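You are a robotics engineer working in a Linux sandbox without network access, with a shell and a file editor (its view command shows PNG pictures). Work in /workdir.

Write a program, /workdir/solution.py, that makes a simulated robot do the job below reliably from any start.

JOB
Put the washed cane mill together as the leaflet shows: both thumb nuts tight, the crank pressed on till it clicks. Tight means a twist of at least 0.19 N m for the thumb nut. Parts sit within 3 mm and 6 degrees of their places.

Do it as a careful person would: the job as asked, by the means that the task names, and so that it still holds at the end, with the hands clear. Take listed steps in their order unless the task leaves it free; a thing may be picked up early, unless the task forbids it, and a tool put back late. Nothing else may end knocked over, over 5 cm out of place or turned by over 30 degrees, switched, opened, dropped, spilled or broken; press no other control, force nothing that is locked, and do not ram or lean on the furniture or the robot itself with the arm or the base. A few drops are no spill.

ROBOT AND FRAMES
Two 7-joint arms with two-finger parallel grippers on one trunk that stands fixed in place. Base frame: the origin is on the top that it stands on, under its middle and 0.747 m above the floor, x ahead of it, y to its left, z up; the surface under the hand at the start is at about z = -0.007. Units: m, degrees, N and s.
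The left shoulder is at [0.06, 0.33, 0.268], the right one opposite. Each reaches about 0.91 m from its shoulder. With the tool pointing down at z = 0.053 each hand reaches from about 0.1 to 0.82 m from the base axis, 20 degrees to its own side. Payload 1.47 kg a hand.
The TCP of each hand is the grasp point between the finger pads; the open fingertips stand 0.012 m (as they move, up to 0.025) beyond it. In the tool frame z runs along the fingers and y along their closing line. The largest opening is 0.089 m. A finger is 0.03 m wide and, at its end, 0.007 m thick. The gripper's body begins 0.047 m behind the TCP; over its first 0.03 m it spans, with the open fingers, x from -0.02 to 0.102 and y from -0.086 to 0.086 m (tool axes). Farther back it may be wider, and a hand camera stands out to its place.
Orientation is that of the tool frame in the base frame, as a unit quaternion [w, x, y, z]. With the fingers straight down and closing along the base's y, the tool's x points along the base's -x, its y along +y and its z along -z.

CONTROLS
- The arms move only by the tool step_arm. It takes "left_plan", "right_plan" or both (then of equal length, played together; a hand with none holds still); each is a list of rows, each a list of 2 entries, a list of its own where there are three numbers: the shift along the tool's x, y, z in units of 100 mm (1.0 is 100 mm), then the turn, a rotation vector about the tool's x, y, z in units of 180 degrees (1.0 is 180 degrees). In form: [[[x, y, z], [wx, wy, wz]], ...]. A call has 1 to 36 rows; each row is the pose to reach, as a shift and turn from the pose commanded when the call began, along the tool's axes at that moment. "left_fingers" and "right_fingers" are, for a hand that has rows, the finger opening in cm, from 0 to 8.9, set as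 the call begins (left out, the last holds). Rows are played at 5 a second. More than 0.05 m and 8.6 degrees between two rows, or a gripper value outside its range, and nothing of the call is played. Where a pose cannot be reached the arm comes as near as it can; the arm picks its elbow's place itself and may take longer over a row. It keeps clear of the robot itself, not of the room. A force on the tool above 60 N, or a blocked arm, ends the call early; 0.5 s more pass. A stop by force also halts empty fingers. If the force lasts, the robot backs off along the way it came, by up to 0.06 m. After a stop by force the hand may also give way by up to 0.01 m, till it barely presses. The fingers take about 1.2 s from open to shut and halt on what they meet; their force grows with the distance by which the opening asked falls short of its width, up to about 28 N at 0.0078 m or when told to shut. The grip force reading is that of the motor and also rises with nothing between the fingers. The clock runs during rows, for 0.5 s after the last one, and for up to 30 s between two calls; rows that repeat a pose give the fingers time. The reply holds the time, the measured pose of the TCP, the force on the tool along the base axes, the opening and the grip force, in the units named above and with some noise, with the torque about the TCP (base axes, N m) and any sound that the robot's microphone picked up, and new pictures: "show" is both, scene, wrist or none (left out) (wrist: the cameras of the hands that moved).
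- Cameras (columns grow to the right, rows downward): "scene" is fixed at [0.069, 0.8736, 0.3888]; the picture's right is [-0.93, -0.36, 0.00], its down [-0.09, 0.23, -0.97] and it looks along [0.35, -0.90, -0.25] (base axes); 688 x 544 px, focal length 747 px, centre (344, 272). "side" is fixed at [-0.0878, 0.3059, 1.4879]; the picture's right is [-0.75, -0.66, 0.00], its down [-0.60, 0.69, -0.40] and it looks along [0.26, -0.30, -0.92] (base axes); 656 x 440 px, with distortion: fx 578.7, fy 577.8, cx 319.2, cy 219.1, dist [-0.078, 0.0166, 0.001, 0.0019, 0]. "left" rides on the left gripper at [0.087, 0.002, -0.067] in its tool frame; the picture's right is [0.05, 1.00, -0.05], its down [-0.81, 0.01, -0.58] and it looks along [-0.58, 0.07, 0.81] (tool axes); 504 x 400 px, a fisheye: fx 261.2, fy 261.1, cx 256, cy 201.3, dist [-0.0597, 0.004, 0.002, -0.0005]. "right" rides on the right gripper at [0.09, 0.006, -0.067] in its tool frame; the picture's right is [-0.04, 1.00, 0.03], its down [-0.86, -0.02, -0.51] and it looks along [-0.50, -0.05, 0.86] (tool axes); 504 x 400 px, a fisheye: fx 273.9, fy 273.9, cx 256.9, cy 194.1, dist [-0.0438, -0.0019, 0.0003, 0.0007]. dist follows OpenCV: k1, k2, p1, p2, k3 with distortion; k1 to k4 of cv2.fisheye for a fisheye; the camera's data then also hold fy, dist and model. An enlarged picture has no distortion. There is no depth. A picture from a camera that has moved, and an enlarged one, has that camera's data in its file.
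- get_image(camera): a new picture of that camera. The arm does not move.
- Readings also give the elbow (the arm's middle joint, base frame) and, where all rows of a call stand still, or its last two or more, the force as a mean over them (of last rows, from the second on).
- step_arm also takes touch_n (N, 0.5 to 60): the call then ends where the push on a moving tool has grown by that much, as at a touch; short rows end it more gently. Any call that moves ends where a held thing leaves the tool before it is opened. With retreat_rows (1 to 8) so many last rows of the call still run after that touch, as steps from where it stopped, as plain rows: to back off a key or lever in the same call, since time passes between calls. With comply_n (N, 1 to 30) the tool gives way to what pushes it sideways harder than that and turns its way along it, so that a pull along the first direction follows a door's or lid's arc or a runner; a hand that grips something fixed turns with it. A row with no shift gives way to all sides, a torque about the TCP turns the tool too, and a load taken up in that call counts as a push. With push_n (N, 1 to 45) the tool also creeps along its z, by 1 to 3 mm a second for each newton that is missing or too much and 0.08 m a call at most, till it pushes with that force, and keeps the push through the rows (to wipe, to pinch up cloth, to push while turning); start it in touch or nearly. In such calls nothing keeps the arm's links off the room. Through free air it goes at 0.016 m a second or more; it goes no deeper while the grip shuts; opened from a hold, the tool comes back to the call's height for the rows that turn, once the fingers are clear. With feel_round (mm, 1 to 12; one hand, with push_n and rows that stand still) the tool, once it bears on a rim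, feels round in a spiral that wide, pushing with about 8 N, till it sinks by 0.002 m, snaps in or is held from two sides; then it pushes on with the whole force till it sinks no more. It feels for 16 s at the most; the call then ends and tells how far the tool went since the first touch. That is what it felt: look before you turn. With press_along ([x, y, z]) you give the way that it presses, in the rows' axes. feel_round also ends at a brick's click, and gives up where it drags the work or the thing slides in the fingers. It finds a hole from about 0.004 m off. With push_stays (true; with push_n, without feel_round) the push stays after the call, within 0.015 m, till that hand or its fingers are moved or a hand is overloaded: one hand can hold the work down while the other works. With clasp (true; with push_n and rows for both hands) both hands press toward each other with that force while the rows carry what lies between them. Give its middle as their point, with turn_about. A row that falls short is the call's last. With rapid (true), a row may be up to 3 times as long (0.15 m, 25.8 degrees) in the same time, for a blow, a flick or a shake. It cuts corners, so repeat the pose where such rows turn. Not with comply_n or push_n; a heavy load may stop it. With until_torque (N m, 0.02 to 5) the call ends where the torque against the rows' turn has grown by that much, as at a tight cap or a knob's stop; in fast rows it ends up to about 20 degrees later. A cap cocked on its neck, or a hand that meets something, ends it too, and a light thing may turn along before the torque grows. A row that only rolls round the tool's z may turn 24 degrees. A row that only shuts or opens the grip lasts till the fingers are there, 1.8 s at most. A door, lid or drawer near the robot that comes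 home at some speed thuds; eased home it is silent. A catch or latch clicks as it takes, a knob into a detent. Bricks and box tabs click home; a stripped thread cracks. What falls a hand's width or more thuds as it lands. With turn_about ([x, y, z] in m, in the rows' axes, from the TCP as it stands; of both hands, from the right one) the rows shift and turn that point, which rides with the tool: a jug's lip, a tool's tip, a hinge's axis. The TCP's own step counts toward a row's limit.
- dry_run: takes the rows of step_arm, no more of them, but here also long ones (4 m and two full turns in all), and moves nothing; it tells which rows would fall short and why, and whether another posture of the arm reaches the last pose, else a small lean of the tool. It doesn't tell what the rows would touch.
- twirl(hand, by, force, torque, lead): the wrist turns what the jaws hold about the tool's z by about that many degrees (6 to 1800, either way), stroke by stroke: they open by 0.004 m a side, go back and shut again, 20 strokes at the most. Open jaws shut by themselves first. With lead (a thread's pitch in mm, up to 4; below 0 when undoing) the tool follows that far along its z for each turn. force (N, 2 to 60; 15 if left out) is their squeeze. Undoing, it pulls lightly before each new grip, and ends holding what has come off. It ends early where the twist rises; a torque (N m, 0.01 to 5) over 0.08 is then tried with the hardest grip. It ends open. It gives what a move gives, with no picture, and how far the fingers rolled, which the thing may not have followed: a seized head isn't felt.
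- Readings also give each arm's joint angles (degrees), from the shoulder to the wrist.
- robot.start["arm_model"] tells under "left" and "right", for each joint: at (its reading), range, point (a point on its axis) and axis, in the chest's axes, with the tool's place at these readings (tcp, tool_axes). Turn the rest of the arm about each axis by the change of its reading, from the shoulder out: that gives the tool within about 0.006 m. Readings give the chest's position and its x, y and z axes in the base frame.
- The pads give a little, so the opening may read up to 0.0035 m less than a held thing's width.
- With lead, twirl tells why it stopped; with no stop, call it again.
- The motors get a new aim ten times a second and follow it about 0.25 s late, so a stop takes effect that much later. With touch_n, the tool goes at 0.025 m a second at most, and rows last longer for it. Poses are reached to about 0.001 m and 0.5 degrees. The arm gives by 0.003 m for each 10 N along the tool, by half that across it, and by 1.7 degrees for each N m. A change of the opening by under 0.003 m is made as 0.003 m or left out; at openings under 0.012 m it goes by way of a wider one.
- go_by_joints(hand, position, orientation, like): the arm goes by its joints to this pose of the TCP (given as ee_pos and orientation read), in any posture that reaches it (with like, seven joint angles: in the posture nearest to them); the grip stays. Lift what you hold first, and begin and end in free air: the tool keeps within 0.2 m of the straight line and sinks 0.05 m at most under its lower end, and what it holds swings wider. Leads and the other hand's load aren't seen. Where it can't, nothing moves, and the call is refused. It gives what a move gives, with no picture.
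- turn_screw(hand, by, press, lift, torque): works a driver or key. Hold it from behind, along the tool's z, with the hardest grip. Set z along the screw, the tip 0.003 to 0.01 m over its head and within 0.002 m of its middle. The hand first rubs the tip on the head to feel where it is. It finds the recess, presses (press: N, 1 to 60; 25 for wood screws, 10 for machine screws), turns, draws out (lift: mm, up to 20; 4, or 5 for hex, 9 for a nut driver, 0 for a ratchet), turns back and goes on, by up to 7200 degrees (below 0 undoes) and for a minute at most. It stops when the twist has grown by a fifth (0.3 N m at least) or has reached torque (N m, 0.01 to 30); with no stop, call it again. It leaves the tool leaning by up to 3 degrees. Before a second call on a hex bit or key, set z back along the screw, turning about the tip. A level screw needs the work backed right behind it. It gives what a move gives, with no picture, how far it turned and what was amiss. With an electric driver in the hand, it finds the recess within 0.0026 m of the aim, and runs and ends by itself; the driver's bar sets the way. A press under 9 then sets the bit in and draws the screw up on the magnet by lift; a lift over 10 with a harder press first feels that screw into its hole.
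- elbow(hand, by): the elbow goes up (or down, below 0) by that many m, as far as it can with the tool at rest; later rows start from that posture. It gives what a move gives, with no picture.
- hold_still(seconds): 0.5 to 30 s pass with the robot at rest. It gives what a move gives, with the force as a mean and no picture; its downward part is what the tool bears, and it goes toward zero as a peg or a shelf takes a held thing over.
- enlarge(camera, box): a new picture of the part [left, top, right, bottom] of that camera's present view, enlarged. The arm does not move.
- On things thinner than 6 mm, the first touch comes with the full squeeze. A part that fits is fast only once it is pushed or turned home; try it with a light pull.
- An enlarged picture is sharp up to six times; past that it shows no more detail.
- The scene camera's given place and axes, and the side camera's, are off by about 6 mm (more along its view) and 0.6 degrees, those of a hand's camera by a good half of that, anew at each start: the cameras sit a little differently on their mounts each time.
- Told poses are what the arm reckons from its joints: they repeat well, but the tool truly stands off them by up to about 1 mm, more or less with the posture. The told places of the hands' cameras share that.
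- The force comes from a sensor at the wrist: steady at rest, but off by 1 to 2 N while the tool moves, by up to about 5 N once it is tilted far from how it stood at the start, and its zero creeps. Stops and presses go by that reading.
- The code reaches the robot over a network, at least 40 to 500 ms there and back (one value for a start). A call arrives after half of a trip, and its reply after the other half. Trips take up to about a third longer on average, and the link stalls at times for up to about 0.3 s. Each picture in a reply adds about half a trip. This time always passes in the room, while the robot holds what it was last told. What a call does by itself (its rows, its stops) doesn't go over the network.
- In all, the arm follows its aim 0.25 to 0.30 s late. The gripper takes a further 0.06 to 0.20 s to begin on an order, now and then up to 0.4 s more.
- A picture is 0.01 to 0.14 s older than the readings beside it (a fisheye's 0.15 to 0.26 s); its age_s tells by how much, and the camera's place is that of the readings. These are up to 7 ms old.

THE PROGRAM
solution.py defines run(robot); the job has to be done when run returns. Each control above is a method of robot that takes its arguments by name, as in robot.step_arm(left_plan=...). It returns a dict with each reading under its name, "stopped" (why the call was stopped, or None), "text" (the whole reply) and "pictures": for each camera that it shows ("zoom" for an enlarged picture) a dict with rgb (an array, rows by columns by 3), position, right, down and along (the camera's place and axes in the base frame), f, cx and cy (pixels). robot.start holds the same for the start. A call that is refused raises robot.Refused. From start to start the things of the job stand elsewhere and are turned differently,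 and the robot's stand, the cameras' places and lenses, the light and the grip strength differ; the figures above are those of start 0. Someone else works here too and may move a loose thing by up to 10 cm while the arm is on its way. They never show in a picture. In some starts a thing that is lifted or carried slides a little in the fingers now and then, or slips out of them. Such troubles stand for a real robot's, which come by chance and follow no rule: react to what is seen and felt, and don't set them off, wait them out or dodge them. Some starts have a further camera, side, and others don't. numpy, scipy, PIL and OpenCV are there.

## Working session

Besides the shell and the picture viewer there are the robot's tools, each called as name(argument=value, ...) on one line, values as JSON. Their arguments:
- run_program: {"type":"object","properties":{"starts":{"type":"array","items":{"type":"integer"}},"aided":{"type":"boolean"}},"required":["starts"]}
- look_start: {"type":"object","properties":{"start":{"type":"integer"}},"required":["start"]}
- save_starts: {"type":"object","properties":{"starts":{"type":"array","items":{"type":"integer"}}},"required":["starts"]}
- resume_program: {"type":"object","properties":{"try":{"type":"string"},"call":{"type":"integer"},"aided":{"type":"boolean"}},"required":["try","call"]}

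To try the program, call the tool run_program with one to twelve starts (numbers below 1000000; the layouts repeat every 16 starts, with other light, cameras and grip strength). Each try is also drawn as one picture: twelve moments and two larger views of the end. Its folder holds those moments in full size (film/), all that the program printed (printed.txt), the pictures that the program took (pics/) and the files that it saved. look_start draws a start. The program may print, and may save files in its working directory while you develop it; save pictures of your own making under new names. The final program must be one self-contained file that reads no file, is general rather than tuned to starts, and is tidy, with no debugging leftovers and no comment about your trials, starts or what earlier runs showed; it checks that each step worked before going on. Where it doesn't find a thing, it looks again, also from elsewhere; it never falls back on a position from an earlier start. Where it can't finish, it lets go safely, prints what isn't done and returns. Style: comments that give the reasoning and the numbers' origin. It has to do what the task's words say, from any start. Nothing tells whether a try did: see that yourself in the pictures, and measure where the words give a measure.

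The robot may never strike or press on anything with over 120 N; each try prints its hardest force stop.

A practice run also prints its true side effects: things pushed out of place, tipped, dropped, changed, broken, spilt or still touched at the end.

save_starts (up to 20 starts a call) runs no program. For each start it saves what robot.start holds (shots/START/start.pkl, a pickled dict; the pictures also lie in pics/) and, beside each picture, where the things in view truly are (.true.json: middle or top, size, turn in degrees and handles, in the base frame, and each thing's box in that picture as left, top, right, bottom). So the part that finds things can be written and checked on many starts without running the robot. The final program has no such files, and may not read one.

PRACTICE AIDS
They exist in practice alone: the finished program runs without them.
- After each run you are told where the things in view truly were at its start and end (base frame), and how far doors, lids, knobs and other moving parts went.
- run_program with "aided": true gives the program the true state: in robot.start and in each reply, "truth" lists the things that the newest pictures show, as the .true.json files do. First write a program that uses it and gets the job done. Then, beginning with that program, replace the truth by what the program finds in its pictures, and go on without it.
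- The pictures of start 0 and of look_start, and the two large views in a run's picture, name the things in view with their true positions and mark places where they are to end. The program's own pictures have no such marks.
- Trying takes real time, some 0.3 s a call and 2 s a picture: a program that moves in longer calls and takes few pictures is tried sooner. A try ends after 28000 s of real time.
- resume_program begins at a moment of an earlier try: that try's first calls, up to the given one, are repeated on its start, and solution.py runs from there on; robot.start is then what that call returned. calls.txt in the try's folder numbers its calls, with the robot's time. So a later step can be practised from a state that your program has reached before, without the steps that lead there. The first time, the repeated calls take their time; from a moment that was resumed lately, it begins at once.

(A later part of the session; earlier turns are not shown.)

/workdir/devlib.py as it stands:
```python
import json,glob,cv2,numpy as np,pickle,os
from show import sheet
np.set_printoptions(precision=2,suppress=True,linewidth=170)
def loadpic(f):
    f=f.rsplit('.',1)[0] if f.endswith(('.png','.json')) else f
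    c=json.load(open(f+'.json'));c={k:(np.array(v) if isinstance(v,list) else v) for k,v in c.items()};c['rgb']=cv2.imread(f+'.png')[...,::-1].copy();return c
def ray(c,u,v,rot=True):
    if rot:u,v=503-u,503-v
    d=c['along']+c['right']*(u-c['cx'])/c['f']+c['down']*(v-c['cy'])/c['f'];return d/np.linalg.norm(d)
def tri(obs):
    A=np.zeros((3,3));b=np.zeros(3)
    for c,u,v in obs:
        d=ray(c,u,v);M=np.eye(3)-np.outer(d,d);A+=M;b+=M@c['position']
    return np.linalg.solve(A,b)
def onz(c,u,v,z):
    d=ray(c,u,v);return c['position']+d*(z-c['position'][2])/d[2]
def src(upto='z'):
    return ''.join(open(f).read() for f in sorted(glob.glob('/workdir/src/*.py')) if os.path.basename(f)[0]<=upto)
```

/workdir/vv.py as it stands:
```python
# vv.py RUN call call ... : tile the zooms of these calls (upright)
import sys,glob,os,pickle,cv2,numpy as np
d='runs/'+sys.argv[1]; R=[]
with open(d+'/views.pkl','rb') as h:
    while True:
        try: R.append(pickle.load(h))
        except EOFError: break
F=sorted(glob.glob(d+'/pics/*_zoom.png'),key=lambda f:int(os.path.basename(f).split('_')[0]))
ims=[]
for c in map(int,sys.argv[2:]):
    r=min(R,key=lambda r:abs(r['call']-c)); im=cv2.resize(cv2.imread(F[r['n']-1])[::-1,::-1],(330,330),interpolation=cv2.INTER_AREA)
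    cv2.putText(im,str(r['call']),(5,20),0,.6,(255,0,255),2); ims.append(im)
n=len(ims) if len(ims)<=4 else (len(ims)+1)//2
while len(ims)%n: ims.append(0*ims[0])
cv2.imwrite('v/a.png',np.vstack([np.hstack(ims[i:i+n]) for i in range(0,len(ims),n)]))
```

```bash
cd /workdir; cat src/h_plan.py
```

```text
# ----------------------------------------------------------------------------
# Choosing grasps. Costs have no unit: 1 is a slight drawback, such as a tool
# that leans by 45 degrees.
# ----------------------------------------------------------------------------

HOP = 4.0           # the cost of setting a part down and taking it up anew
STEEPEST = 62       # leaning further, the wrist comes down on the table
RISES = np.array([0, 4, 9, 16, 25, 37, 52, 70, 92, 118, 150]) * MM


def spins(count):
    return np.array([turn(Z, 360 * i / count) for i in range(count)])


class Grasp:
    """The tool's pose in the part's frame. Turned round a part's own axis, it counts as the same grasp."""

    def __init__(self, grip, T, width, cost=0.0, final=True):
        self.grip, self.T, self.width, self.cost, self.final = grip, T, width, cost, final and grip.serves_to_fit(T)
        self.hand, self.opening = hand_balls(round(width / MM), grip.gap), width + 2 * grip.gap * MM


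def turning_spots(kind, part, frame, width):
    """Offsets and depths at which a hand with these axes just clears the table in two of the part's rests.
    Parts that are lower than the pads are wide can be turned over only so."""
    hand, hull = hand_balls(round(width / MM), GAP), apply(invert(frame), part.world(part.shape.hull))
    ups = [up for rest in kind.rests + kind.falls for up in (rest @ spins(1 if kind.turns == 1 else 2) @ frame)[:, 2, :3]
           if angle(up, -Z) < STEEPEST and abs(up[1]) < 0.5]
    for pair in map(np.array, itertools.combinations(np.unique(np.round(ups, 4), axis=0), 2)):
        if abs(np.linalg.det(pair[:, ::2])) > 0.5:
            heights = (pair @ hull.T).min(1) - (pair @ hand[:, :3].T - hand[:, 3]).min(1)
            for margins in itertools.product((0.0002, 0.001), repeat=2):
                yield (np.linalg.solve(pair[:, ::2], heights + margins) + (0, fingertip(width))) / MM


@functools.cache
def grasps_for(kind, size):
    """Every way of laying the pads on a grip's patch: from all round its closing line, off centre, deep and shallow."""
    part, found = Body(kind.shape, np.eye(4), size), []
    # A roller's teeth may stand anyhow, and the pads keep 4 mm below them.
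    phases = [np.eye(4), *(shift(0.004 * Z) @ spins(4 * TEETH)[:4] if kind.turns == TEETH else ())]
    for grip in kind.grips:
        width, centre = grip.width * size * MM, part.world(grip.corners.mean(0))
        patch = part.world(list(itertools.product(*(np.unique(np.linspace(a, b, 12)) for a, b in grip.corners.T))))
        hand = hand_balls(round(width / MM), 1)
        for degrees, flip in itertools.product(range(0, 360, 15), (0, 180) if kind.turns == 1 else (0,)):
            frame = shift(centre) @ turn(grip.closing, degrees) @ swing(Y, grip.closing) @ turn(Z, flip)
            q = apply(invert(frame), patch) / MM
            end = q[:, 2].max()
            depths = [depth for depth in (-2.5, 0, 2, 4.5, 8) if depth < end - 3] + [end - 1.5, end + 4]
            for firm, spots in ((True, itertools.product((0, -5.5, 5.5, -11, 11), depths)), (False, turning_spots(kind, part, frame, width))):
                for offset, depth in spots:
                    borne = q[(np.abs(q[:, 0] - offset) < 14) & (q[:, 2] < depth)]
                    T = frame @ shift((offset * MM, 0, depth * MM - fingertip(width)))
                    holds = len(borne) > len(q) / 4 if firm else len(borne) > 1 and borne[:, 2].min() < depth - 1.5
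                    if holds and all(np.all(part.distance(apply(phase @ T, hand[:, :3])) > hand[:, 3] - 0.0003) for phase in phases):
                        # A long line of contact keeps the part from pivoting, and a deep one from shooting out.
                        shallow = max(8 - (depth - borne[:, 2].min()), 0)
                        cost = abs(offset) / 12 + 8 / norm(np.ptp(borne, axis=0)) + shallow / 3 + depth / 200
                        found.append(Grasp(grip, T, width, cost, final=firm))
    return found


class Stop:
    """A pose that the part has on its way. Of the poses that look the same, any will do."""

    def __init__(self, T, turns, final=False):
        self.T, self.poses, self.final = T, T @ spins(turns), final


# The cost of a whole route, and its first leg: the arm takes the part with its tool at `tool` and brings it to `stop`.
Carry = collections.namedtuple("Carry", "cost planner arm grasp tool stop", defaults=[None] * 5)


def cheapest(carries):
    return min(carries, key=lambda carry: carry.cost, default=Carry(np.inf))


class Planner:
    """Finds the cheapest way for one part. Hands always come down and go up plumb, however the tool leans."""

    def __init__(self, crew, part, *ignored):
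        self.scene, self.arms, self.part = crew.scene, crew.arms, part
        self.bodies = self.scene.bodies(part, *ignored)
        self.tippy = [other for other in self.scene.loose() if other in self.bodies and other.tippy]
        # Teeth are brought into step later, by a slight turn of the wrist.
        self.turns = part.kind.turns if part.kind.turns in (1, 2) else 24

    def lift(self, T):
        return max(self.scene.ceiling - Part(self.part.kind, T, self.part.size).bottom, 0.06)

    def rough_costs(self, arm, stop, tools, hand):
        """What can be told at a glance: the lean, whether the arm is about long enough, and the table."""
        lean, flange = angle(tools[..., :3, 2], -Z), tools[..., :3, 3] - WRIST_BACK * tools[..., :3, 2] - arm.shoulder
        within = (lean < STEEPEST) & (norm(flange + self.lift(stop.T) * Z) < 0.71) & (norm(flange[..., :2]) > 0.15)
        above = (tools[..., 2, :3] @ np.swapaxes(hand[..., :3], -1, -2) - hand[..., None, :, 3]).min(-1) + tools[..., 2, 3] > self.scene.level
        above &= tools[..., 2, :] @ arm.mount[:, 3] > self.scene.level + 0.015
        return np.where(within & above & (np.abs(tools[..., 2, 1]) < 0.5), (lean / (20 if stop.final else 45)) ** 2, np.inf)

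    def costs(self, arm, stop, grasp, slack=0.0):
        """The cost of this grasp at each of the stop's poses; endless where it can't be had. Slack lessens the clearances."""
        tools, lift, placed = stop.poses @ grasp.T, self.lift(stop.T), Body(self.part.shape, stop.T, self.part.size)
        hand = grasp.hand - (0, 0, 0, slack)
        costs = self.rough_costs(arm, stop, tools, hand)
        for rises, bodies in ((RISES[:1], self.bodies), (RISES[:7], [placed]), (RISES[RISES < lift], self.bodies)):
            live = np.isfinite(costs)
            if not live.any():
                return costs
            swept = apply(tools[live], hand[:, :3]) + rises[:, None, None, None] * Z
            room = self.scene.room(swept, hand[:, 3], bodies, enough=0.008)
            costs[live] += np.where(room.min(0) < 0, np.inf, 0)
        costs[live] += 2 * (1 - room.mean(0) / 0.008)
        # What stands tall on a small foot falls at the least touch.
        costs[live] += 5 * (1 - self.scene.room(swept, hand[:, 3], self.tippy, enough=0.012, table=False).min(0) / 0.012)
        ends = np.array([tools[live], shift(lift * Z) @ tools[live]])
        joints, easy, _ = arm.posture(ends)
        middles, radii = arm.balls(ends, grasp.width, grasp.grip.gap)
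        elbow_room = arm.elbow_room(middles, radii).min(0)
        camera_room = self.scene.room(middles[..., len(hand):, :], radii[len(hand):], self.bodies).min(0)
        # The robot itself refuses to come too close to its body, so a pose near that limit is at least worth a try.
        free = easy.all(0) & (np.minimum(elbow_room + 0.007, camera_room) > -1.5 * slack)
        costs[live] += np.where(free, 2 * (1 - camera_room / 0.01) + np.interp(elbow_room, (-0.007, 0, 0.03), (6, 1, 0)), np.inf)
        costs[live] += ((joints[0] / [300, 1e3, 1e3, 1e3, 100, 1e3, 250]) ** 2).sum(-1)
        costs[live] += np.maximum(np.abs(joints[0, :, 3::3]) - (172, 150), 0).sum(-1) / 7      # near the joints' ends
        # From about 0.04 N m round their closing line, a part sags between the pads.
        lever = np.cross(placed.world(placed.shape.core.mean(0)) - placed.world(grasp.grip.corners.mean(0)), Z)
        costs[live] += (self.part.kind.weight * (tools[live][:, :3, 1] @ lever) / 0.03) ** 2
        # What went wrong once is likely to again.
        for T in arm.shunned:
            costs[live] += 3 * np.maximum(1 - norm(((ends - T) @ arm.mount)[..., :3, 3]).min(0) / 0.12, 0)
        # The camera should have a free line to the part.
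        sight = np.linspace((tools[live] @ arm.mount)[:, :3, 3], placed.middle, 9, axis=1)[:, :-2]
        costs[live] += (1 + 2 * stop.final) * np.minimum(-self.scene.room(sight, 0.01, self.bodies, enough=0) / 0.01, 1)
        return costs

    def has_headroom(self, stop):
        """Whether the part itself passes the loose ones. Neighbours often touch, so it may graze them."""
        skin = Body(self.part.shape, stop.T, self.part.size).world(self.part.shape.skin)
        loose = [body for body in self.bodies if body in self.scene.parts and not body.fitted]
        return self.scene.room(skin + np.arange(0.006, 0.15, 0.006)[:, None, None] * Z, 0.0, loose).min() > -0.0012

    def resting_stops(self, rests=None, above=0.0):
        """Ways to lay the part on the bare table, or just above it: at the freest spot in easy reach of each arm, and of both."""
        scene, part = self.scene, self.part
        spots = np.array([(x, y, scene.level + 0.004) for x in np.arange(0.1, 0.66, 0.02) for y in np.arange(-0.7, 0.7, 0.02)])
        spots = spots[scene.inland(spots) > 0.1]
        room = np.min([body.distance(spots, within=0.2) for body in scene.bodies()], axis=0) - part.radius
        stretch = np.array([np.abs(norm((spots - arm.shoulder)[:, :2]) - 0.4) for arm in self.arms])
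        # A round part that slips from the fingers may roll 0.2 m, so the table's edges are kept at a distance.
        merit = np.where(room > 0.005, np.minimum(room, 0.09) + 0.4 * np.minimum(scene.inland(spots), 0.23), -9)
        chosen = {np.argmax(merit - 2 * off ** 2) for off in (*stretch, stretch.max(0))}
        stops = []
        for spot, rest in itertools.product(spots[list(chosen)], rests or part.kind.rests):
            for heading in range(0, 1 if rest[2, 2] > 0.999 and self.turns > 2 else 360, 45):
                lying = Body(part.shape, turn(Z, heading) @ rest, part.size)
                foot = np.r_[lying.middle[:2], lying.world(part.shape.hull)[:, 2].min()]
                stops.append(Stop(shift(np.r_[spot[:2], scene.level + above] - foot) @ lying.T, self.turns))
        return stops

    def shoves(self):
        """Ways to slide the part 70 mm with the backs of the shut fingers. The further from tall things it ends, the better."""
        scene, part, hand = self.scene, self.part, hand_balls(0, GAP)
        skin = part.world(part.shape.skin)
        height = part.bottom + min(np.ptp(skin[:, 2]) / 3, 0.007)       # low on the part, but just over the boards
        for heading in spins(24):
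            across, way = heading[:3, :2].T
            moves = np.array([shift(length * way) for length in np.linspace(0, 0.07, 7)])
            stops, end = [Stop(move @ part.T, 1) for move in moves[::2]], apply(moves[-1], part.middle)
            if scene.inland(end) < 0.05 or scene.room(apply(moves[1:], skin), 0.0, self.bodies, table=False).min() < -0.001:
                continue
            openness = min(body.distance(end[None] + 0.1 * Z, within=0.1)[0] for body in self.bodies)
            behind = part.middle - (dot(part.middle - skin, way).max() + 0.018) * way
            for lean, flip, offset, arm in itertools.product(range(-45, 46, 15), spins(2), (0, -0.006, 0.006, -0.012, 0.012), self.arms):
                tool = heading @ turn(Y, lean) @ flip @ DOWN
                low = apply(tool, hand[:, :3]) - hand[:, 3:] * Z
                foot = np.r_[low[low[:, 2] < low[:, 2].min() + 0.01, :2].mean(0), low[:, 2].min()]
                tool = shift(np.r_[behind[:2], height] + offset * across - foot) @ tool
                grasp = Grasp(part.kind.grips[0], invert(part.T) @ tool, 0)
                cost = np.mean([self.costs(arm, stop, grasp) for stop in stops]) + (abs(offset) - openness) / 0.01
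                if np.isfinite(cost):
                    yield Carry(cost, self, arm, grasp, tool, stops[-1])

    def route(self, ends, between=()):
        """The first carry of the cheapest chain that leads to one of the ends.

        All grasps begin with their rough costs; only those on the route that looks best are examined, till it holds."""
        start = Stop(shift(max(self.scene.level - self.part.bottom, 0) * Z) @ self.part.T, self.turns)
        grasps, stops = grasps_for(self.part.kind, self.part.size), [start, *between, *ends]
        poses, own = np.array([grasp.T for grasp in grasps]), np.array([grasp.cost + HOP for grasp in grasps])
        hands, final = np.array([grasp.hand for grasp in grasps]), np.array([grasp.final for grasp in grasps])
        table = np.full((len(stops), len(self.arms), len(grasps)), np.inf)
        for row, stop in zip(table, stops):
            if self.has_headroom(stop):
                tools = stop.poses @ poses[:, None]
                row[:] = [np.where(final | (not stop.final), self.rough_costs(arm, stop, tools, hands).min(1), np.inf) for arm in self.arms]
        carries, examined = np.array([(table + row + own).min((1, 2)) for row in table]), {}
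        while len(examined) < 4000:
            total, before = dijkstra(carries, indices=0, return_predecessors=True)
            way = [len(stops) - len(ends) + np.argmin(total[-len(ends):])]
            if np.isinf(total[way[0]]):
                break
            while way[0]:
                way.insert(0, before[way[0]])
            used = [(s, *np.unravel_index(np.argmin(table[a] + table[b] + own), table.shape[1:]))
                    for a, b in itertools.pairwise(way) for s in (a, b)]
            self.used, self.examined, self.stops = used, examined, stops  #D
            if all(key in examined for key in used):
                _, a, g = used[0]
                return Carry(total[way[-1]], self, self.arms[a], grasps[g], examined[used[0]] @ grasps[g].T, stops[way[1]])
            for s, a, g in set(used) - set(examined):
                costs = self.costs(self.arms[a], stops[s], grasps[g])
                table[s, a, g], examined[s, a, g] = costs.min(), stops[s].poses[costs.argmin()]
                carries[s] = carries[:, s] = (table + table[s] + own).min((1, 2))
        return Carry(np.inf)
```

```bash
cd /workdir; grep -n "thumb nut" runs/040_start46/log.txt | head -12 | cut -c1-200; sed -n 318,352p runs/040_start46/log.txt | cut -c1-220; sed -n 418,440p runs/040_start46/log.txt | cut -c1-220
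```

```text
20:[139s c131 cpu70] found thumb nut 0.76 [230.32 243.36  12.7 ] tilt 0.0
26:[139s c131 cpu70] found thumb nut 0.52 [ 452.4  -127.85    7.6 ] tilt 0.0
331:[994s c595 cpu113] review thumb nut 0.14 was 0.76 [-0.52 -1.05  0.02]
332:[994s c595 cpu113] TROUBLE the thumb nut isn't where it was seen
333:[1007s c607 cpu125] found thumb nut 0.68 [230.31 243.57  13.42] tilt 0.0
336:[1042s c620 cpu130] review thumb nut 0.09 was 0.68 [ 0.24 -0.17 -0.  ]
337:[1042s c620 cpu130] TROUBLE the thumb nut isn't where it was seen
338:[1055s c632 cpu145] found thumb nut 0.56 [230.27 243.59  13.43] tilt 0.0
341:[1093s c645 cpu150] review thumb nut 0.16 was 0.56 [-0.21  0.02  0.01]
342:[1093s c645 cpu150] TROUBLE the thumb nut isn't where it was seen
343:[1134s c672 cpu202] found thumb nut 0.57 [230.3  243.44  13.69] tilt 0.0
346:[1193s c687 cpu208] review thumb nut 0.12 was 0.57 [-0.18  0.52  0.01]
[924s c560 cpu102] hold 0.95 60 [ 0.16 -0.   -0.23] [-0.03 -0.38 -0.  ]
[927s c562 cpu102] home [-0.7  0.6 -0.4] [ 0.08 -0.02  0.2 ]
[927s c563 cpu102] sits bush 0.9 92 [-0.11  0.26  0.04] 0.22
[928s c564 cpu102] home [-0.52 -0.35  0.18] [ 0.06 -0.02  0.15]
[946s c575 cpu102] locate bush 0.82 498 [-0.16 -0.06  0.73] tilt 89.9 z -0.53
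[946s c575 cpu108] == carry bush in the top plate (right) | bush [159.71 310.57  12.98] left cost 30.99 w 26.5 lean 30.11 150.0 [ 0.17 -0.01  0.01]
[953s c576 cpu108] via 2 8.0
[958s c580 cpu108] locate bush 0.73 200 [-0.08  0.01 -0.03] tilt 89.48 z -0.54
[965s c581 cpu108] home [-0.25  0.04 34.76] [ 0.05 -0.36 -0.21]
[965s c581 cpu108] TROUBLE the arm fell short of its aim
[969s c582 cpu108] home [0.6  0.1  0.66] [0.12 0.26 0.08]
[982s c591 cpu108] locate bush 0.82 499 [0.18 0.02 0.04] tilt 89.93 z -0.52
[982s c591 cpu113] == carry bush in the top plate (right) | bush [159.81 310.6   12.99] left cost 31.77 w 18.9 lean 61.16 60.0 [0.48 0.33 0.01]
[994s c595 cpu113] review thumb nut 0.14 was 0.76 [-0.52 -1.05  0.02]
[994s c595 cpu113] TROUBLE the thumb nut isn't where it was seen
[1007s c607 cpu125] found thumb nut 0.68 [230.31 243.57  13.42] tilt 0.0
[1030s c616 cpu126] locate bush 0.83 500 [0.25 0.03 0.27] tilt 89.93 z -0.66
[1030s c616 cpu130] == carry bush in the top plate (right) | bush [159.78 310.65  12.84] left cost 31.77 w 18.9 lean 61.17 60.0 [0.48 0.33 0.01]
[1042s c620 cpu130] review thumb nut 0.09 was 0.68 [ 0.24 -0.17 -0.  ]
[1042s c620 cpu130] TROUBLE the thumb nut isn't where it was seen
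[1055s c632 cpu145] found thumb nut 0.56 [230.27 243.59  13.43] tilt 0.0
[1080s c641 cpu145] locate bush 0.81 498 [ 0.31 -0.09  0.42] tilt 89.94 z -0.59
[1080s c641 cpu150] == carry bush in the top plate (right) | bush [159.79 310.62  12.91] left cost 31.75 w 18.9 lean 61.17 60.0 [0.48 0.33 0.01]
[1093s c645 cpu150] review thumb nut 0.16 was 0.56 [-0.21  0.02  0.01]
[1093s c645 cpu150] TROUBLE the thumb nut isn't where it was seen
[1134s c672 cpu202] found thumb nut 0.57 [230.3  243.44  13.69] tilt 0.0
[1180s c683 cpu203] locate bush 0.82 501 [0.24 0.15 0.38] tilt 89.93 z -0.84
[1180s c683 cpu208] == carry bush in the top plate (right) | bush [159.84 310.73  12.66] left cost 31.75 w 18.9 lean 61.19 60.0 [0.48 0.33 0.01]
[1193s c687 cpu208] review thumb nut 0.12 was 0.57 [-0.18  0.52  0.01]
[1193s c687 cpu208] TROUBLE the thumb nut isn't where it was seen
[1233s c714 cpu261] found thumb nut 0.62 [203.42 343.17  -6.87] tilt 92.41
[1280s c725 cpu261] locate bush 0.82 501 [0.31 0.13 0.64] tilt 89.93 z -0.73
[1280s c725 cpu266] == carry bush in the top plate (right) | bush [159.76 310.8   12.77] left cost 31.77 w 18.9 lean 61.17 60.0 [0.48 0.33 0.01]
[1301s c731 cpu266] home [ 0.03 -0.07  0.08] [ 0.27 -0.13 -0.02]
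[1301s c732 cpu266] locate bush 0.76 99 [ 0.03 -0.16  0.31] tilt 89.91 z -0.42
[1573s c848 cpu270] twirl None 720.0 [-0.17 -0.13  6.12] 
[1627s c849 cpu271] twirl None 1440.0 [-0.23  0.09  3.72] 
[1682s c850 cpu271] twirl None 2160.0 [0.07 0.49 0.72] 
[1708s c851 cpu271] twirl the twist at the wrist rose to the torque asked for 2413.0 [-0.04  0.21  0.03] 
[1711s c852 cpu271] home [ 0.2   0.   -0.14] [-0.    0.   -0.11]
[1752s c872 cpu275] == carry thumb nut tight on its stud (right) | thumb nut [203.42 343.17  -6.87] left cost 30.46 w 28.2 lean 42.65 135.0 [0.48 0.33 0.01]
[1758s c873 cpu275] via 2 8.0
[1775s c878 cpu275] home [0.29 0.04 0.06] [-0.08  0.17  0.11]
[1776s c880 cpu275] home [ 0.09  0.14 -0.34] [-0.08  0.17  0.11]
[1779s c882 cpu275] closed 0.0 for 28.99 [ 0.5 -0.7 -0.1]
[1780s c883 cpu275] TROUBLE the thumb nut isn't between the fingers
[1785s c884 cpu275] home [-0.51  0.04  0.14] [-0.1  -0.02  0.1 ]
[1798s c894 cpu275] via 2 8.0
[1805s c901 cpu291] via 2 8.0
[1828s c908 cpu291] via 2 8.0
[1926s c994 cpu320] leaflet 215
[1926s c994 cpu320] [132 578] [191.74 176.39]
[1998s c1066 cpu458] leaflet 215
[1998s c1066 cpu458] [132 576] [191.54 175.89]
[1998s c1066 cpu718] found thumb nut 0.57 [116.14 333.33  14.1 ] tilt 114.62
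[2051s c1079 cpu724] TROUBLE the fingers can't get at the thumb nut
[2070s c1088 cpu729] TROUBLE the fingers can't get at the thumb nut
[2090s c1097 cpu735] TROUBLE the fingers can't get at the thumb nut
```

```bash
cd /workdir; cat src/g_scene.py
```

```text
# ----------------------------------------------------------------------------
# What is known to stand on the table
# ----------------------------------------------------------------------------

DOUBT = 0.87        # a find counts for less if seen from one side only, or if it came to nothing before
FAINT, LIKELY, SURE = 0.4, 0.52, 0.72       # likenesses: real parts reach 0.6 to 0.95, chance matches seldom 0.5


class Scene:
    def __init__(self):
        self.mill, self.parts, self.furniture = None, [], [WALL]
        self.lost = []      # where parts were last seen that have not been looked for since
        self.doubts = []    # finds that came to nothing

    @property
    def level(self):
        return self.mill.T[2, 3] if self.mill else 0.0

    @property
    def ceiling(self):
        """The height that clears the studs (0.16 m) and whatever has been fitted so far, by the 0.05 m that a swing may sink."""
        return max([self.level + 0.165] + [part.world(part.shape.corners)[:, 2].max() for part in self.parts if part.fitted]) + 0.05

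    def fixtures(self):
        fixed = [Body(shape, np.eye(4)) for shape in STANDS]
        if mill := self.mill:
            fixed += [Body(shape, mill.T @ shift(np.multiply(middle, MM)), mill.size) for middle, shape in BOARDS]
            fixed += [mill, *(Body(shape, mill.T) for shape in self.furniture)]
        return fixed

    def find_leaflet(self, views):
        """The leaflet's stand may be in a hand's way. Its foot is the long line at which the table turns white."""
        x, y = np.meshgrid(np.arange(-60, TABLE_X[1] - 4, 2), np.arange(150, 290, 2))
        ground = apply(self.mill.T, np.stack([x, y, 0 * x], -1).reshape(-1, 3) * MM)
        whiteness = np.ma.masked_all((len(views), len(ground)))
        for row, view in zip(whiteness, views):
            seen = view.visible(ground, [self.mill])
            u, v = view.project(ground[seen]).round().astype(int).T
            row[seen] = view.rgb[v, u].min(1)
        whiteness = np.ma.median(whiteness, axis=0).reshape(x.shape)
        rim = (whiteness[3:] > whiteness[:-3] + 45).filled(False)
        xs, ys = x[0, rim.any(0)], y[rim.argmax(0) + 2, 0][rim.any(0)]
        on_line = max((np.abs(ys - at - slope * (xs - 330)) < 4 for at in y[:, 0] for slope in np.arange(-0.2, 0.2, 0.01)), key=np.sum)
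        log('leaflet', on_line.sum())  #D
        if on_line.sum() > 60:
            # Chance finds further along the line stand alone; the sheet's own lie close together.
            on_line &= np.sum(np.abs(xs - xs[on_line, None]) < 60, axis=0) > 18
            foot, ends = np.polyfit(xs[on_line], ys[on_line], 1), xs[on_line][[0, -1]] + (-8, 8)
            log(ends, np.polyval(foot, ends))  #D
            corners = [(end - foot[0] * back, np.polyval(foot, end) + back, up) for end in ends for back, up in LEAFLET_SECTION]
            self.stand = corners  #D
            self.furniture = [WALL, Shape([Convex(corners)], step=10)]

    def bodies(self, *without):
        return [body for body in self.fixtures() + self.parts if body not in without]

    def room(self, middles, radii, bodies, enough=0.01, table=True):
        """The narrowest gap between each set of balls and the table or the bodies, counted up to `enough`."""
        points, reach = middles.reshape(-1, 3), np.broadcast_to(radii, middles.shape[:-1]).ravel()
        gaps = np.minimum(points[:, 2] - (self.level if table else -np.inf) - reach, enough)
        low, high = (points.T - reach - enough), (points.T + reach + enough)
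        for body in bodies:
            corners = body.world(body.shape.corners)
            near = np.flatnonzero(low[2] < corners[:, 2].max())
            for i in (1, 0):
                near = near[(low[i, near] < corners[:, i].max()) & (high[i, near] > corners[:, i].min())]
            if len(near):
                gaps[near] = np.minimum(gaps[near], body.distance(points[near]) - reach[near])
        return gaps.reshape(middles.shape[:-1]).min(-1)

    def lay_down(self, part, eye):
        """One picture hardly tells how far off a small part is: slide it along the line of sight till it rests."""
        ray = (eye - part.middle) / (eye - part.middle)[2]
        hull = part.world(part.shape.skin)
        lifts = self.level - hull[:, 2].min() + np.arange(0, 0.055, 0.0015)
        sunk = -self.room(hull + lifts[:, None, None] * ray, 0.0, self.fixtures(), enough=0)
        # Brushing a wall is no reason to lift it onto the wall.
        best = np.argmin(sunk + lifts / 4)
        part.T = shift(lifts[best] * ray) @ part.T
        return sunk[best] < 0.005

    def short_of(self, kind):
        return kind.count - sum(part.kind is kind for part in self.parts)

    def loose(self):
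        return [part for part in self.parts if not part.fitted]

    def forget(self, part):
        self.parts = [other for other in self.parts if other is not part]
        self.lost.append(np.r_[part.middle[:2], self.level])
        self.doubts.append(part)

    def inland(self, points):
        """How far the points lie inside the table's edges."""
        xy = self.mill.local(points)[..., :2]
        low, high = np.transpose([TABLE_X, TABLE_Y])
        return np.minimum(xy - low, high - xy).min(-1) * MM

    def showing(self, part, views, share=0.5):
        """Of the pictures that show so much of the part, the best one from each standpoint."""
        core, others = part.world(part.shape.core[:50]), self.bodies(part)
        ranked = sorted(((view.visible(core, others).mean(), i) for i, view in enumerate(views) if view.shows(part.middle)))
        return list({tuple(views[i].eye.round(2)): views[i] for seen, i in ranked if seen > share}.values())[-3:]

    def likeness(self, part, views, reach=0.004, give=(0.005, 0.005, 0.002), lean=None, axes=np.eye(3), instead_of=None):
        """Fits the part to the pictures, and tells how well its edges and its colour are borne out."""
        others, tints = self.bodies(part, instead_of), []
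        # Seen from above, a small round part hardly shows a lean; but on its small foot it can't have one.
        lean = lean or ((0.5, 0.5, 10) if part.radius < 0.02 and abs(part.T[2, 2]) > 0.999 else (6, 6, 10))
        fit(part, views, others, reach, give, lean, axes)
        if part.kind.turns == TEETH:
            # Teeth that start far out of step don't pull into step by themselves.
            trials = [Body(part.shape, part.T @ turn(Z, third * 120 / TEETH), part.size) for third in (-1, 1)]
            for trial in trials:
                fit(trial, views, others, 0.002, give, lean, axes)
            vars(part).update(vars(max(part, *trials, key=lambda body: body.evidence)))
        core = part.world(part.shape.core[:50])
        for view in views:
            u, v = view.project(core[view.visible(core, others)]).round().astype(int).T
            if len(u):
                tints.append(colour_mask(view.rgb[None, v, u], view.gains, part.kind.colours).mean())
        # A glossy face may mirror its ground's colour, so a great many matching edges count even without the part's own.
        least = 0.7 * (part.support > 0.8 and part.seen > 100)
        part.likeness = part.support * np.clip(np.mean(tints or [0]) / 0.6, least, 1)
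        return part.likeness

    def still_there(self, part, views):
        """False if the pictures show the part's place without it. If it has shifted a little, that is noted."""
        if not (views := self.showing(part, views, 0.7)):
            return True
        seen = Part(part.kind, part.T, part.size)
        self.likeness(seen, views, give=(0.005, 0.005, 0.001), lean=(2, 2, 10), instead_of=part)
        if seen.likeness < LIKELY or norm(seen.middle - part.middle) > 0.002: log('review', part.kind.name, seen.likeness, 'was', part.likeness, (seen.middle - part.middle) / MM)  #D
        if seen.likeness > LIKELY:
            part.T = seen.T
            part.square_up()
        # In the hand's shadow a dark part shows only faintly.
        return seen.likeness > FAINT / 2

    def true_twin(self, part, views):
        """The part as it was just fitted, or its twin if that explains clearly more edges."""
        if twin := part.twin():
            self.likeness(twin, views, reach=0.002, instead_of=part)
            if twin.evidence > part.evidence + 0.02 * part.seen:
                return twin
        return part

    def examine(self, score, rivals, eye, views, fallen):
        """The rival pose that explains most edges. What matches well in one picture only may stand or lean on something."""
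        rivals = [part for part in rivals[:4] if self.lay_down(part, eye)]
        raised = [Part(part.kind, shift(lift * unit(eye - part.middle)) @ part.T, part.size)
                  for part in rivals[:1] for lift in (0.006, 0.012, 0.019)]
        leaning = [Part(part.kind, turn(20 * way * axis, about=part.middle) @ part.T, part.size)
                   for part in (rivals[:1] + raised) * fallen for axis in (X, Y) for way in (-1, 1)]
        tried = []
        for parts, freedom in ((rivals, ()), (raised, ()), (leaning, (0.012, (0.015,) * 3, (15,) * 3))):
            tried += [part for part in parts if self.likeness(part, self.showing(part, views), *freedom) > 0.6 * LIKELY]
            if score < 0.6 or any(part.likeness > SURE for part in tried):
                break
        if not tried:
            return None
        # A pose with more freedom always fits a little better, so it has to win clearly.
        best = max(tried, key=lambda part: part.evidence - 0.3 * part.seen * (part in leaning))
        views = self.showing(best, views)
        best = self.true_twin(best, views)
        doubts = sum(part.kind is best.kind and norm(part.middle - best.middle) < 0.008 for part in self.doubts)
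        best.likeness *= DOUBT ** (doubts + (len(views) < 2))
        return best

    def recognise(self, views, fallen=False):
        """Adds the missing parts that these pictures show. What fell may have knocked others aside, so those are checked first."""
        for part in self.loose():
            if not self.still_there(part, views):
                self.forget(part)
        wanted, found, tried = [kind for kind in KINDS if self.short_of(kind)], [], []
        places = [(score, rivals, view.eye) for view in views
                  for score, rivals in search(view, wanted, self.level + 0.003, self.mill.size, fallen) if score > 0.45]
        for score, rivals, eye in sorted(places, key=lambda place: -place[0]):
            first, sure = rivals[0], [part for part in found if part.likeness > SURE]
            if (self.inland(first.middle) > -0.05 and sum(part.kind is first.kind for part in sure) < self.short_of(first.kind)
                    and sum(kind is first.kind and norm(middle - first.middle) < 0.015 for kind, middle in tried) < 2
                    and self.lay_down(first, eye) and not any(map(first.overlaps, self.parts + sure))):
                tried.append((first.kind, first.middle))
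                found += filter(None, [self.examine(score, rivals, eye, views, fallen)])
        self.found = found  #D
        for part in sorted(found, key=lambda part: -part.likeness):
            if part.likeness > LIKELY and self.short_of(part.kind) and not any(map(part.overlaps, self.parts)):
                part.square_up()
                self.parts.append(part)
                log('found', part.kind.name, part.likeness, part.middle / MM, 'tilt', angle(part.T[:3, 2], Z))  #D
```

```bash
cd /workdir; awk '/def survey/,0' src/i_crew.py; python3 vv.py 040_start46 594 595 620
```

```text
    def survey_views(self, sideways, out):
        """Pictures of the table from six places in two rows, `out` mm off the mill, at about two pixels a millimetre."""
        mill = self.scene.mill
        for x, y in ((-400, -out), (-400, out), (0, out), (0, -out), (400, -out), (400, 130))[::1 if sideways < 0 else -1]:
            arm = self.stand_over(mill.world((x, y, 0)), 0.52, mill.T[:3, :3] @ (sideways, 0.4 if y < 0 else -0.1, 1))
            for dx, dy in itertools.product((-100, 100), (-90, 90)):
                yield arm.look(mill.world([(x + dx + a, y + dy + b, 0) for a in (-135, 135) for b in (-125, 125)]))

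    def survey(self, fallen=False):
        """Looks the table over from two sides. While parts are missing, it goes on out to its edges, then from low down."""
        views = []
        for sideways, out in ((0.3, 175), (0.15, 265), (0.6, 175)):
            views += [*self.survey_views(-sideways, out), *self.survey_views(sideways, out)]
            self.scene.find_leaflet(views)
            self.scene.recognise(views, fallen)
            if not any(map(self.scene.short_of, KINDS)):
                break
            fallen = True

    def review(self, arm, point, *without):
        """Checks that the loose parts within the hand's sweep round a point still lie as they did."""
        for part in self.scene.loose():
            skin = part.world(part.shape.skin)
            if part not in without and norm((skin - point)[:, :2]).min() < 0.13 and arm.faces(skin).all():
                if not self.scene.still_there(part, [arm.close_up(part)]):
                    raise Lost(part, "isn't where it was seen")

    def seek(self):
        """Looks round the places where parts went missing: they may have been moved by 0.1 m, or have rolled."""
        scene = self.scene
        while scene.lost:
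            place, views = scene.lost.pop(), []
            for sides in (((0, -0.3), (0, 0.3)), ((-0.3, 0), (0.3, 0))):
                if any(map(scene.short_of, KINDS)):
                    for side in sides:
                        arm = self.stand_over(place, 0.45, (*side, 1))
                        views += [arm.look(ball(place + (x, y, 0), 0.14)) for x in (-0.07, 0.07) for y in (-0.07, 0.07)]
                    scene.recognise(views, fallen=True)
```

View /workdir/v/a.png

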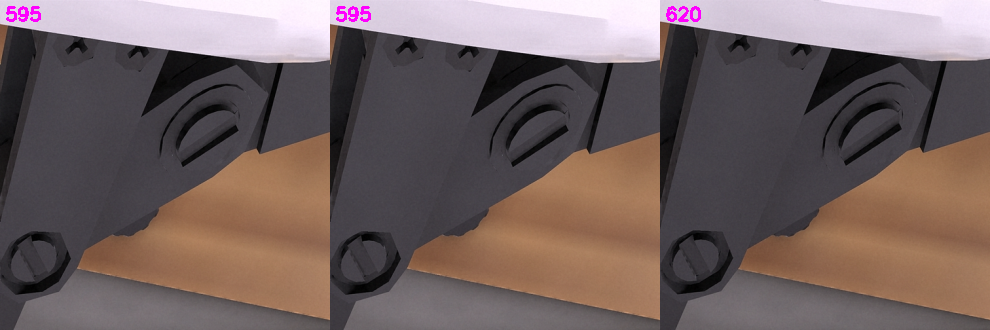

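```bash
cd /workdir; awk '/^class View/,/^def [a-z_]*\(/' src/d_vision.py | head -70; grep -n -A14 "def faces\|def look\|def close_up" src/f_arm.py | cut -c1-200 | head -60; grep -n -B1 -A22 "^def hand_balls" src/*.py | cut -c1-200
```

```text
class View:
    """An enlarged picture, the camera's pose, and the hand's own parts that stand in its way."""

    def __init__(self, picture, T, screens=(), gains=(1, 1, 1)):
        self.rgb, self.f, self.gains = picture["rgb"], picture["f"], np.float32(gains)
        self.centre = np.array([picture["cx"], picture["cy"]]) - 0.5
        self.T, self.screens = T, list(screens)

    @property
    def eye(self):
        return self.T[:3, 3]

    def project(self, points):
        q = (points - self.eye) @ self.T[:3, :3]
        return self.centre + self.f * q[..., :2] / np.maximum(q[..., 2:], 1e-3)

    def shows(self, points, border=4):
        uv = self.project(points)
        return np.all((uv > border) & (uv < np.array(self.rgb.shape[1::-1]) - 1 - border), axis=-1)

    def pixels_per_metre(self, points):
        return self.f / ((points - self.eye) @ self.T[:3, 2])

    def on_level(self, uv, z):
        rays = np.column_stack([(uv - self.centre) / self.f, np.ones(len(uv))]) @ self.T[:3, :3].T
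        return self.eye + rays * ((z - self.eye[2]) / np.minimum(rays[:, 2:], -0.2))

    def visible(self, points, others):
        seen = self.shows(points)
        if seen.any():
            # Only bodies near the line of sight can hide anything.
            middle = points[seen].mean(0)
            spread, line = norm(points[seen] - middle).max(), self.eye - middle
            for body in (*self.screens, *others):
                along = np.clip((body.middle - middle) @ line / (line @ line), 0, 1)
                if seen.any() and norm(body.middle - middle - along * line) < body.radius + spread:
                    seen[seen] = ~body.hides(points[seen], self.eye)
        return seen

    def edges_of(self, body, others):
        """Edge points of the body (in its own frame) that this picture ought to show."""
        points, tangents = body.shape.seen_edges(body.local(self.eye))
        world = body.world(points)
        across = norm(np.cross(tangents @ body.T[:3, :3].T, unit(world - self.eye))) > 0.3
        seen = across & self.visible(world, others)
        return points[seen], tangents[seen]

    def find_edges(self, points, tangents, reach, slide):
        """Looks across each predicted edge for the real one, within reach (m).

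        Gives the offsets in pixels, their contrast, their direction, and how an offset changes as its point moves."""
        uv, scale = self.project(points), self.pixels_per_metre(points)
        along = unit(self.project(points + 1e-4 * tangents) - uv)
        across = along[:, ::-1] * [1, -1]
        span = max(3.0, reach * np.median(scale))
        step, blur = span / 9, max(1.0, span / 12)
        side = 2 * blur
        grid = (slide + uv[:, None, None] + across[:, None, None] * (np.arange(-11, 12) * step)[:, None]
                + along[:, None, None] * np.array([-side, 0, side])[:, None, None])
        u0, v0 = np.maximum(grid.min((0, 1, 2)) - 3 * blur, 0).astype(int)
        u1, v1 = np.maximum(grid.max((0, 1, 2)) + 3 * blur, 0).astype(int) + 2
        crop = self.rgb[v0:v1, u0:u1]
        if not crop.size:
            return np.zeros(len(uv)), np.zeros(len(uv)), across, np.zeros((len(uv), 3))
        image = cv2.GaussianBlur(cv2.transform(crop.astype(np.float32), OPPONENT), (0, 0), blur)
        strip = cv2.remap(image, (grid - [u0, v0]).reshape(len(uv), -1, 2).astype(np.float32), None,
                          cv2.INTER_LINEAR, borderMode=cv2.BORDER_REPLICATE).reshape(len(uv), 3, 23, 3)
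        # A step of height h, blurred, has the slope h / (2.5 blur). Edges that run over 30 degrees off cancel out.
        rise = norm((strip[:, :, 2:] - strip[:, :, :-2]).mean(1)) / (2 * step)
        skew = norm(strip[:, 2, 1:-1] - strip[:, 0, 1:-1]) / (2 * side)
237:    def look(self, points):
238-        """An enlarged picture that takes in these points."""
239-        q = apply(invert(self.T @ self.mount @ self.correction), np.asarray(points))
240-        off_axis = np.arctan2(norm(q[:, :2]), q[:, 2])
241-        bent = off_axis * np.polyval([*self.lens["dist"][::-1], 1], off_axis ** 2)
242-        uv = unit(q[:, :2]) * bent[:, None] * [self.lens["f"], self.lens["fy"]] + [self.lens["cx"], self.lens["cy"]]
243-        limit = np.array(self.lens["rgb"].shape[1::-1])
244-        # No use in enlarging over six times; a box that is too wide can't be undistorted.
245-        half = np.clip(np.ptp(uv, axis=0).max() / 2, limit[0] / 12, 170)
246-        middle = np.clip((uv.min(0) + uv.max(0)) / 2, half, limit - half)
247-        box = [int(v) for v in (*(middle - half), *(middle + half))]
248-        picture = self.robot.enlarge(camera=self.side, box=box)["pictures"]["zoom"]
249-        # The camera's pose is told with more digits than the tool's; the mount's place improves with each reading.
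250-        told = camera_pose(picture)
251-        T = told @ invert(self.mount)
--
256:    def close_up(self, body, radius=0):
257-        return self.look(ball(body.middle, radius or 1.15 * body.radius + 0.004))
258-
259:    def faces(self, points):
260-        camera = self.T @ self.mount
261-        return angle(points - camera[:3, 3], camera[:3, 2]) < 42
262-
263-    def screens(self, T, width):
264-        """What the arm itself puts in its camera's way: the fingers and the upper link."""
265-        link = shift(self.shoulder) @ swing(Z, self.posture(T)[2][-1] - self.shoulder)
266-        return [Body(UPPER_LINK, link), *(Body(finger_shape(round(width / MM)), T @ turn(Z, a)) for a in (0, 180))]
267-
268-
269-def ball(middle, radius):
270-    return middle + radius * np.vstack([np.eye(3), -np.eye(3)])
271-
272-
273-def line(A, B, step, degrees=8):
src/f_arm.py-59-@functools.cache
src/f_arm.py:60:def hand_balls(width_mm, gap_mm):
src/f_arm.py-61-    """The hand as balls (x, y, z, radius; tool frame, m), open by a gap on each side of a part that wide.
src/f_arm.py-62-    The radii hold the clearance wanted: 0.7 mm at the pads, 3 mm elsewhere."""
src/f_arm.py-63-    tip, y = fingertip(width_mm * MM) / MM, width_mm / 2 + gap_mm
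src/f_arm.py-64-    half = [(x, y + 3, tip - back, 3.7) for back in (3, 10, 18, 27, 37) for x in (-12.5, -6, 0, 6, 12.5)]
src/f_arm.py-65-    half += [(x, y + 3, tip - 1.2, 2.4) for x in (-14.7, 14.7)]
src/f_arm.py-66-    half += [(x, y + 8, tip - back, 7) for back in (13, 23, 33, 44) for x in (-3, 3)]
src/f_arm.py-67-    half += [(0, y + 12, tip - 48, 12), (0, y + 26, tip - 61, 12), (0, y + 39, tip - 73, 14), (0, 50, -72, 14)]
src/f_arm.py-68-    half += [(x, across, -59, 15) for x in (-12, 12) for across in (10, 24, 38)]
src/f_arm.py-69-    half += [(x, across, -52, 10) for x in (-19, 19) for across in (30, 45)]
src/f_arm.py-70-    half += [(0, 24, -78, 30), (0, 18, -105, 36), (0, 13, -135, 41), (-45, 7, -93, 16), (-45, 7, -110, 16)]
src/f_arm.py-71-    balls = [(x, side * y, z, r) for x, y, z, r in half for side in (-1, 1)]
src/f_arm.py-72-    balls += [(0, 0, -175, 45), (0, 0, -210, 45), (0, 0, -247, 52), (48, 0, -114, 12), (66, 0, -102, 12)]
src/f_arm.py-73-    return np.array(balls) * MM
src/f_arm.py-74-
src/f_arm.py-75-
src/f_arm.py-76-class Arm:
src/f_arm.py-77-    def __init__(self, robot, side):
src/f_arm.py-78-        self.robot, self.side = robot, side
src/f_arm.py-79-        self.model, self.chest = robot.start["arm_model"][side], np.array(robot.start["chest position"])
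src/f_arm.py-80-        self.shoulder = self.chest + self.model["point"][0]
src/f_arm.py-81-        # The left arm's roll joints count the other way round.
src/f_arm.py-82-        self.signs = np.array([1] * 7 if side == "right" else [-1, 1, -1, 1, -1, 1, -1])
```

```bash
cd /workdir; sed -n 28,58p src/f_arm.py | cut -c1-220; sed -n 250,256p src/f_arm.py; cat ds.py | head -70
```

```text
class Stuck(Exception):
    """Going on would take force."""


class Lost(Trouble):
    """A part is no longer where it was thought to be."""

    def __init__(self, part, how):
        super().__init__(f"the {part.kind.name} {how}")
        self.part = part


def fingertip(width):
    """How far the tips stand beyond the TCP: they ride on 55 mm links, from 12 mm when open to 25 mm."""
    return np.sqrt(0.055 ** 2 - (width / 2 - 0.009) ** 2) - 0.030


def camera_pose(picture):
    u, _, vt = np.linalg.svd(np.array([picture["right"], picture["down"], picture["along"]]).T)
    return pose(u @ vt, picture["position"])


@functools.cache
def finger_shape(width_mm):
    tip = fingertip(width_mm * MM) / MM
    return Shape([box((-17, 17), (width_mm / 2 - 1.5, width_mm / 2 + 9), (tip - 43, tip + 1)),
                  box((-10, 10), (width_mm / 2, width_mm / 2 + 17), (tip - 75, tip - 4))], step=10)


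        told = camera_pose(picture)
        T = told @ invert(self.mount)
        self.mount = shift(0.1 * (T[:3, 3] - self.T[:3, 3]) @ T[:3, :3]) @ self.mount
        self.T = told @ invert(self.mount)
        return View(picture, told @ self.correction, self.screens(self.T, self.width), self.gains)

    def close_up(self, body, radius=0):
# dev: load a run's views. from ds import *  (execs all of src)
from devlib import *
import sys,time
exec(src())
def log(*a): pass
NAMES={'flanged bush':BUSH,'long-axle roller':LONG_ROLLER,'short-axle roller':SHORT_ROLLER,'feed plate':FEED_PLATE,'tasting cup':CUP,'juice strainer':STRAINER,'juice chute':CHUTE,'mill top plate':TOP_PLATE,'thumb nut':NUT}
def records(f):
    out=[]
    with open(f,'rb') as h:
        while True:
            try: out.append(pickle.load(h))
            except EOFError: return out
def mkview(d,r,C=None,gains=None):
    rgb=cv2.imread(sorted(glob.glob(d+'/pics/*_zoom.png'),key=lambda f:int(os.path.basename(f).split('_')[0]))[r['n']-1])[...,::-1].copy()
    v=View(dict(rgb=rgb,f=r['f'],cx=r['cx'],cy=r['cy']),r['C'] if C is None else C,ARMS[r['side']].screens(r['T'],r['w']),r['gains'] if gains is None else gains);v.n=r['n'];v.r=r;return v
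def truth(n):
    T={}
    for f in glob.glob(f'shots/{n}/pics/*.true.json'):
        for t in json.load(open(f))['things']:
            if t['name'] in NAMES:T[t['name'],tuple(t['centre'])]=t
    return list(T.values())
class Rob:
    def __init__(s,n): s.start=pickle.load(open(f'shots/{n}/start.pkl','rb'))
ARMS={s:Arm(Rob(0),s) for s in('left','right')}
SURVEYS={0:'runs/013_start0',**{n:f'runs/016_start{n}' for n in(1,2,3,4,5,7,8,9,27,12,13,14)}}
def survey(n):
    d=SURVEYS[n];c=pickle.load(open(d+'/cal.pkl','rb'));sc=Scene();sc.mill=Part(MILL,c['M'],c['size'])
    return sc,[mkview(d,r) for r in records(d+'/views.pkl') if r['n'] in c['survey']]
def overlay(v,bodies,others=(),col=(255,0,255),im=None):
    im=v.rgb.copy() if im is None else im
    for b in bodies:
        p,_=v.edges_of(b,[o for o in others if o is not b])
        for u in v.project(b.world(p)): im[int(round(u[1])),int(round(u[0]))]=col
    return im
def cropv(v,middle,r,bodies=(),others=(),S=300):
    u=v.project(np.array(middle));s=S/2/(r*v.pixels_per_metre(np.array(middle)))
    im=cv2.warpAffine(v.rgb,np.array([[s,0,S/2-s*u[0]],[0,s,S/2-s*u[1]]]),(S,S),flags=cv2.INTER_CUBIC)
    for b,c in zip(bodies,[(255,0,255),(0,255,255),(255,255,255)]*9):
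        for w in (v.project(b.world(v.edges_of(b,[o for o in others if o is not b])[0]))-u)*s+S/2: cv2.circle(im,(int(w[0]+.5),int(w[1]+.5)),1 if S>=400 else 0,c,-1)
    return im
def loadck(d,call=None,parts=True):
    cks=sorted(int(os.path.basename(f)[2:-4]) for f in glob.glob(d+'/ck*.pkl'))
    c=cks[0] if call is None else max(k for k in cks if k<=call)
    ck=pickle.load(open(f'{d}/ck{c}.pkl','rb'));sc=Scene();sc.mill=Part(MILL,ck['M'],ck['size']);K={k.name:k for k in KINDS}
    sc.stand = ck.get('stand') or [(x, 202 + y, z) for x in (119, 551) for y, z in LEAFLET_SECTION]; sc.furniture.append(Shape([Convex(sc.stand)], step=10))
    if parts:
        for k,T,fitted,like in ck['parts']:
            p=Part(K[k],T,ck['size']);p.fitted,p.likeness=fitted,like;sc.parts.append(p)
    sc.ck=ck;return sc
def views(d,a,b): return [mkview(d,r) for r in records(d+'/views.pkl') if a<=r['call']<=b]
def loadjob(d,call):
    n=int(d.split('start')[-1]);rob=Rob(0);rob.start.update(pickle.load(open(d+'/start.pkl','rb')))
    job=Job(rob);job.scene=sc=loadck(d,call);ck=sc.ck
    for s,i in zip(job.steps,ck['steps']): s.part=None if i is None else sc.parts[i]
    for a,x in zip(job.arms,ck['arms']): vars(a).update(x)
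    return job,next((s for s in job.steps if not s.part),None)
```

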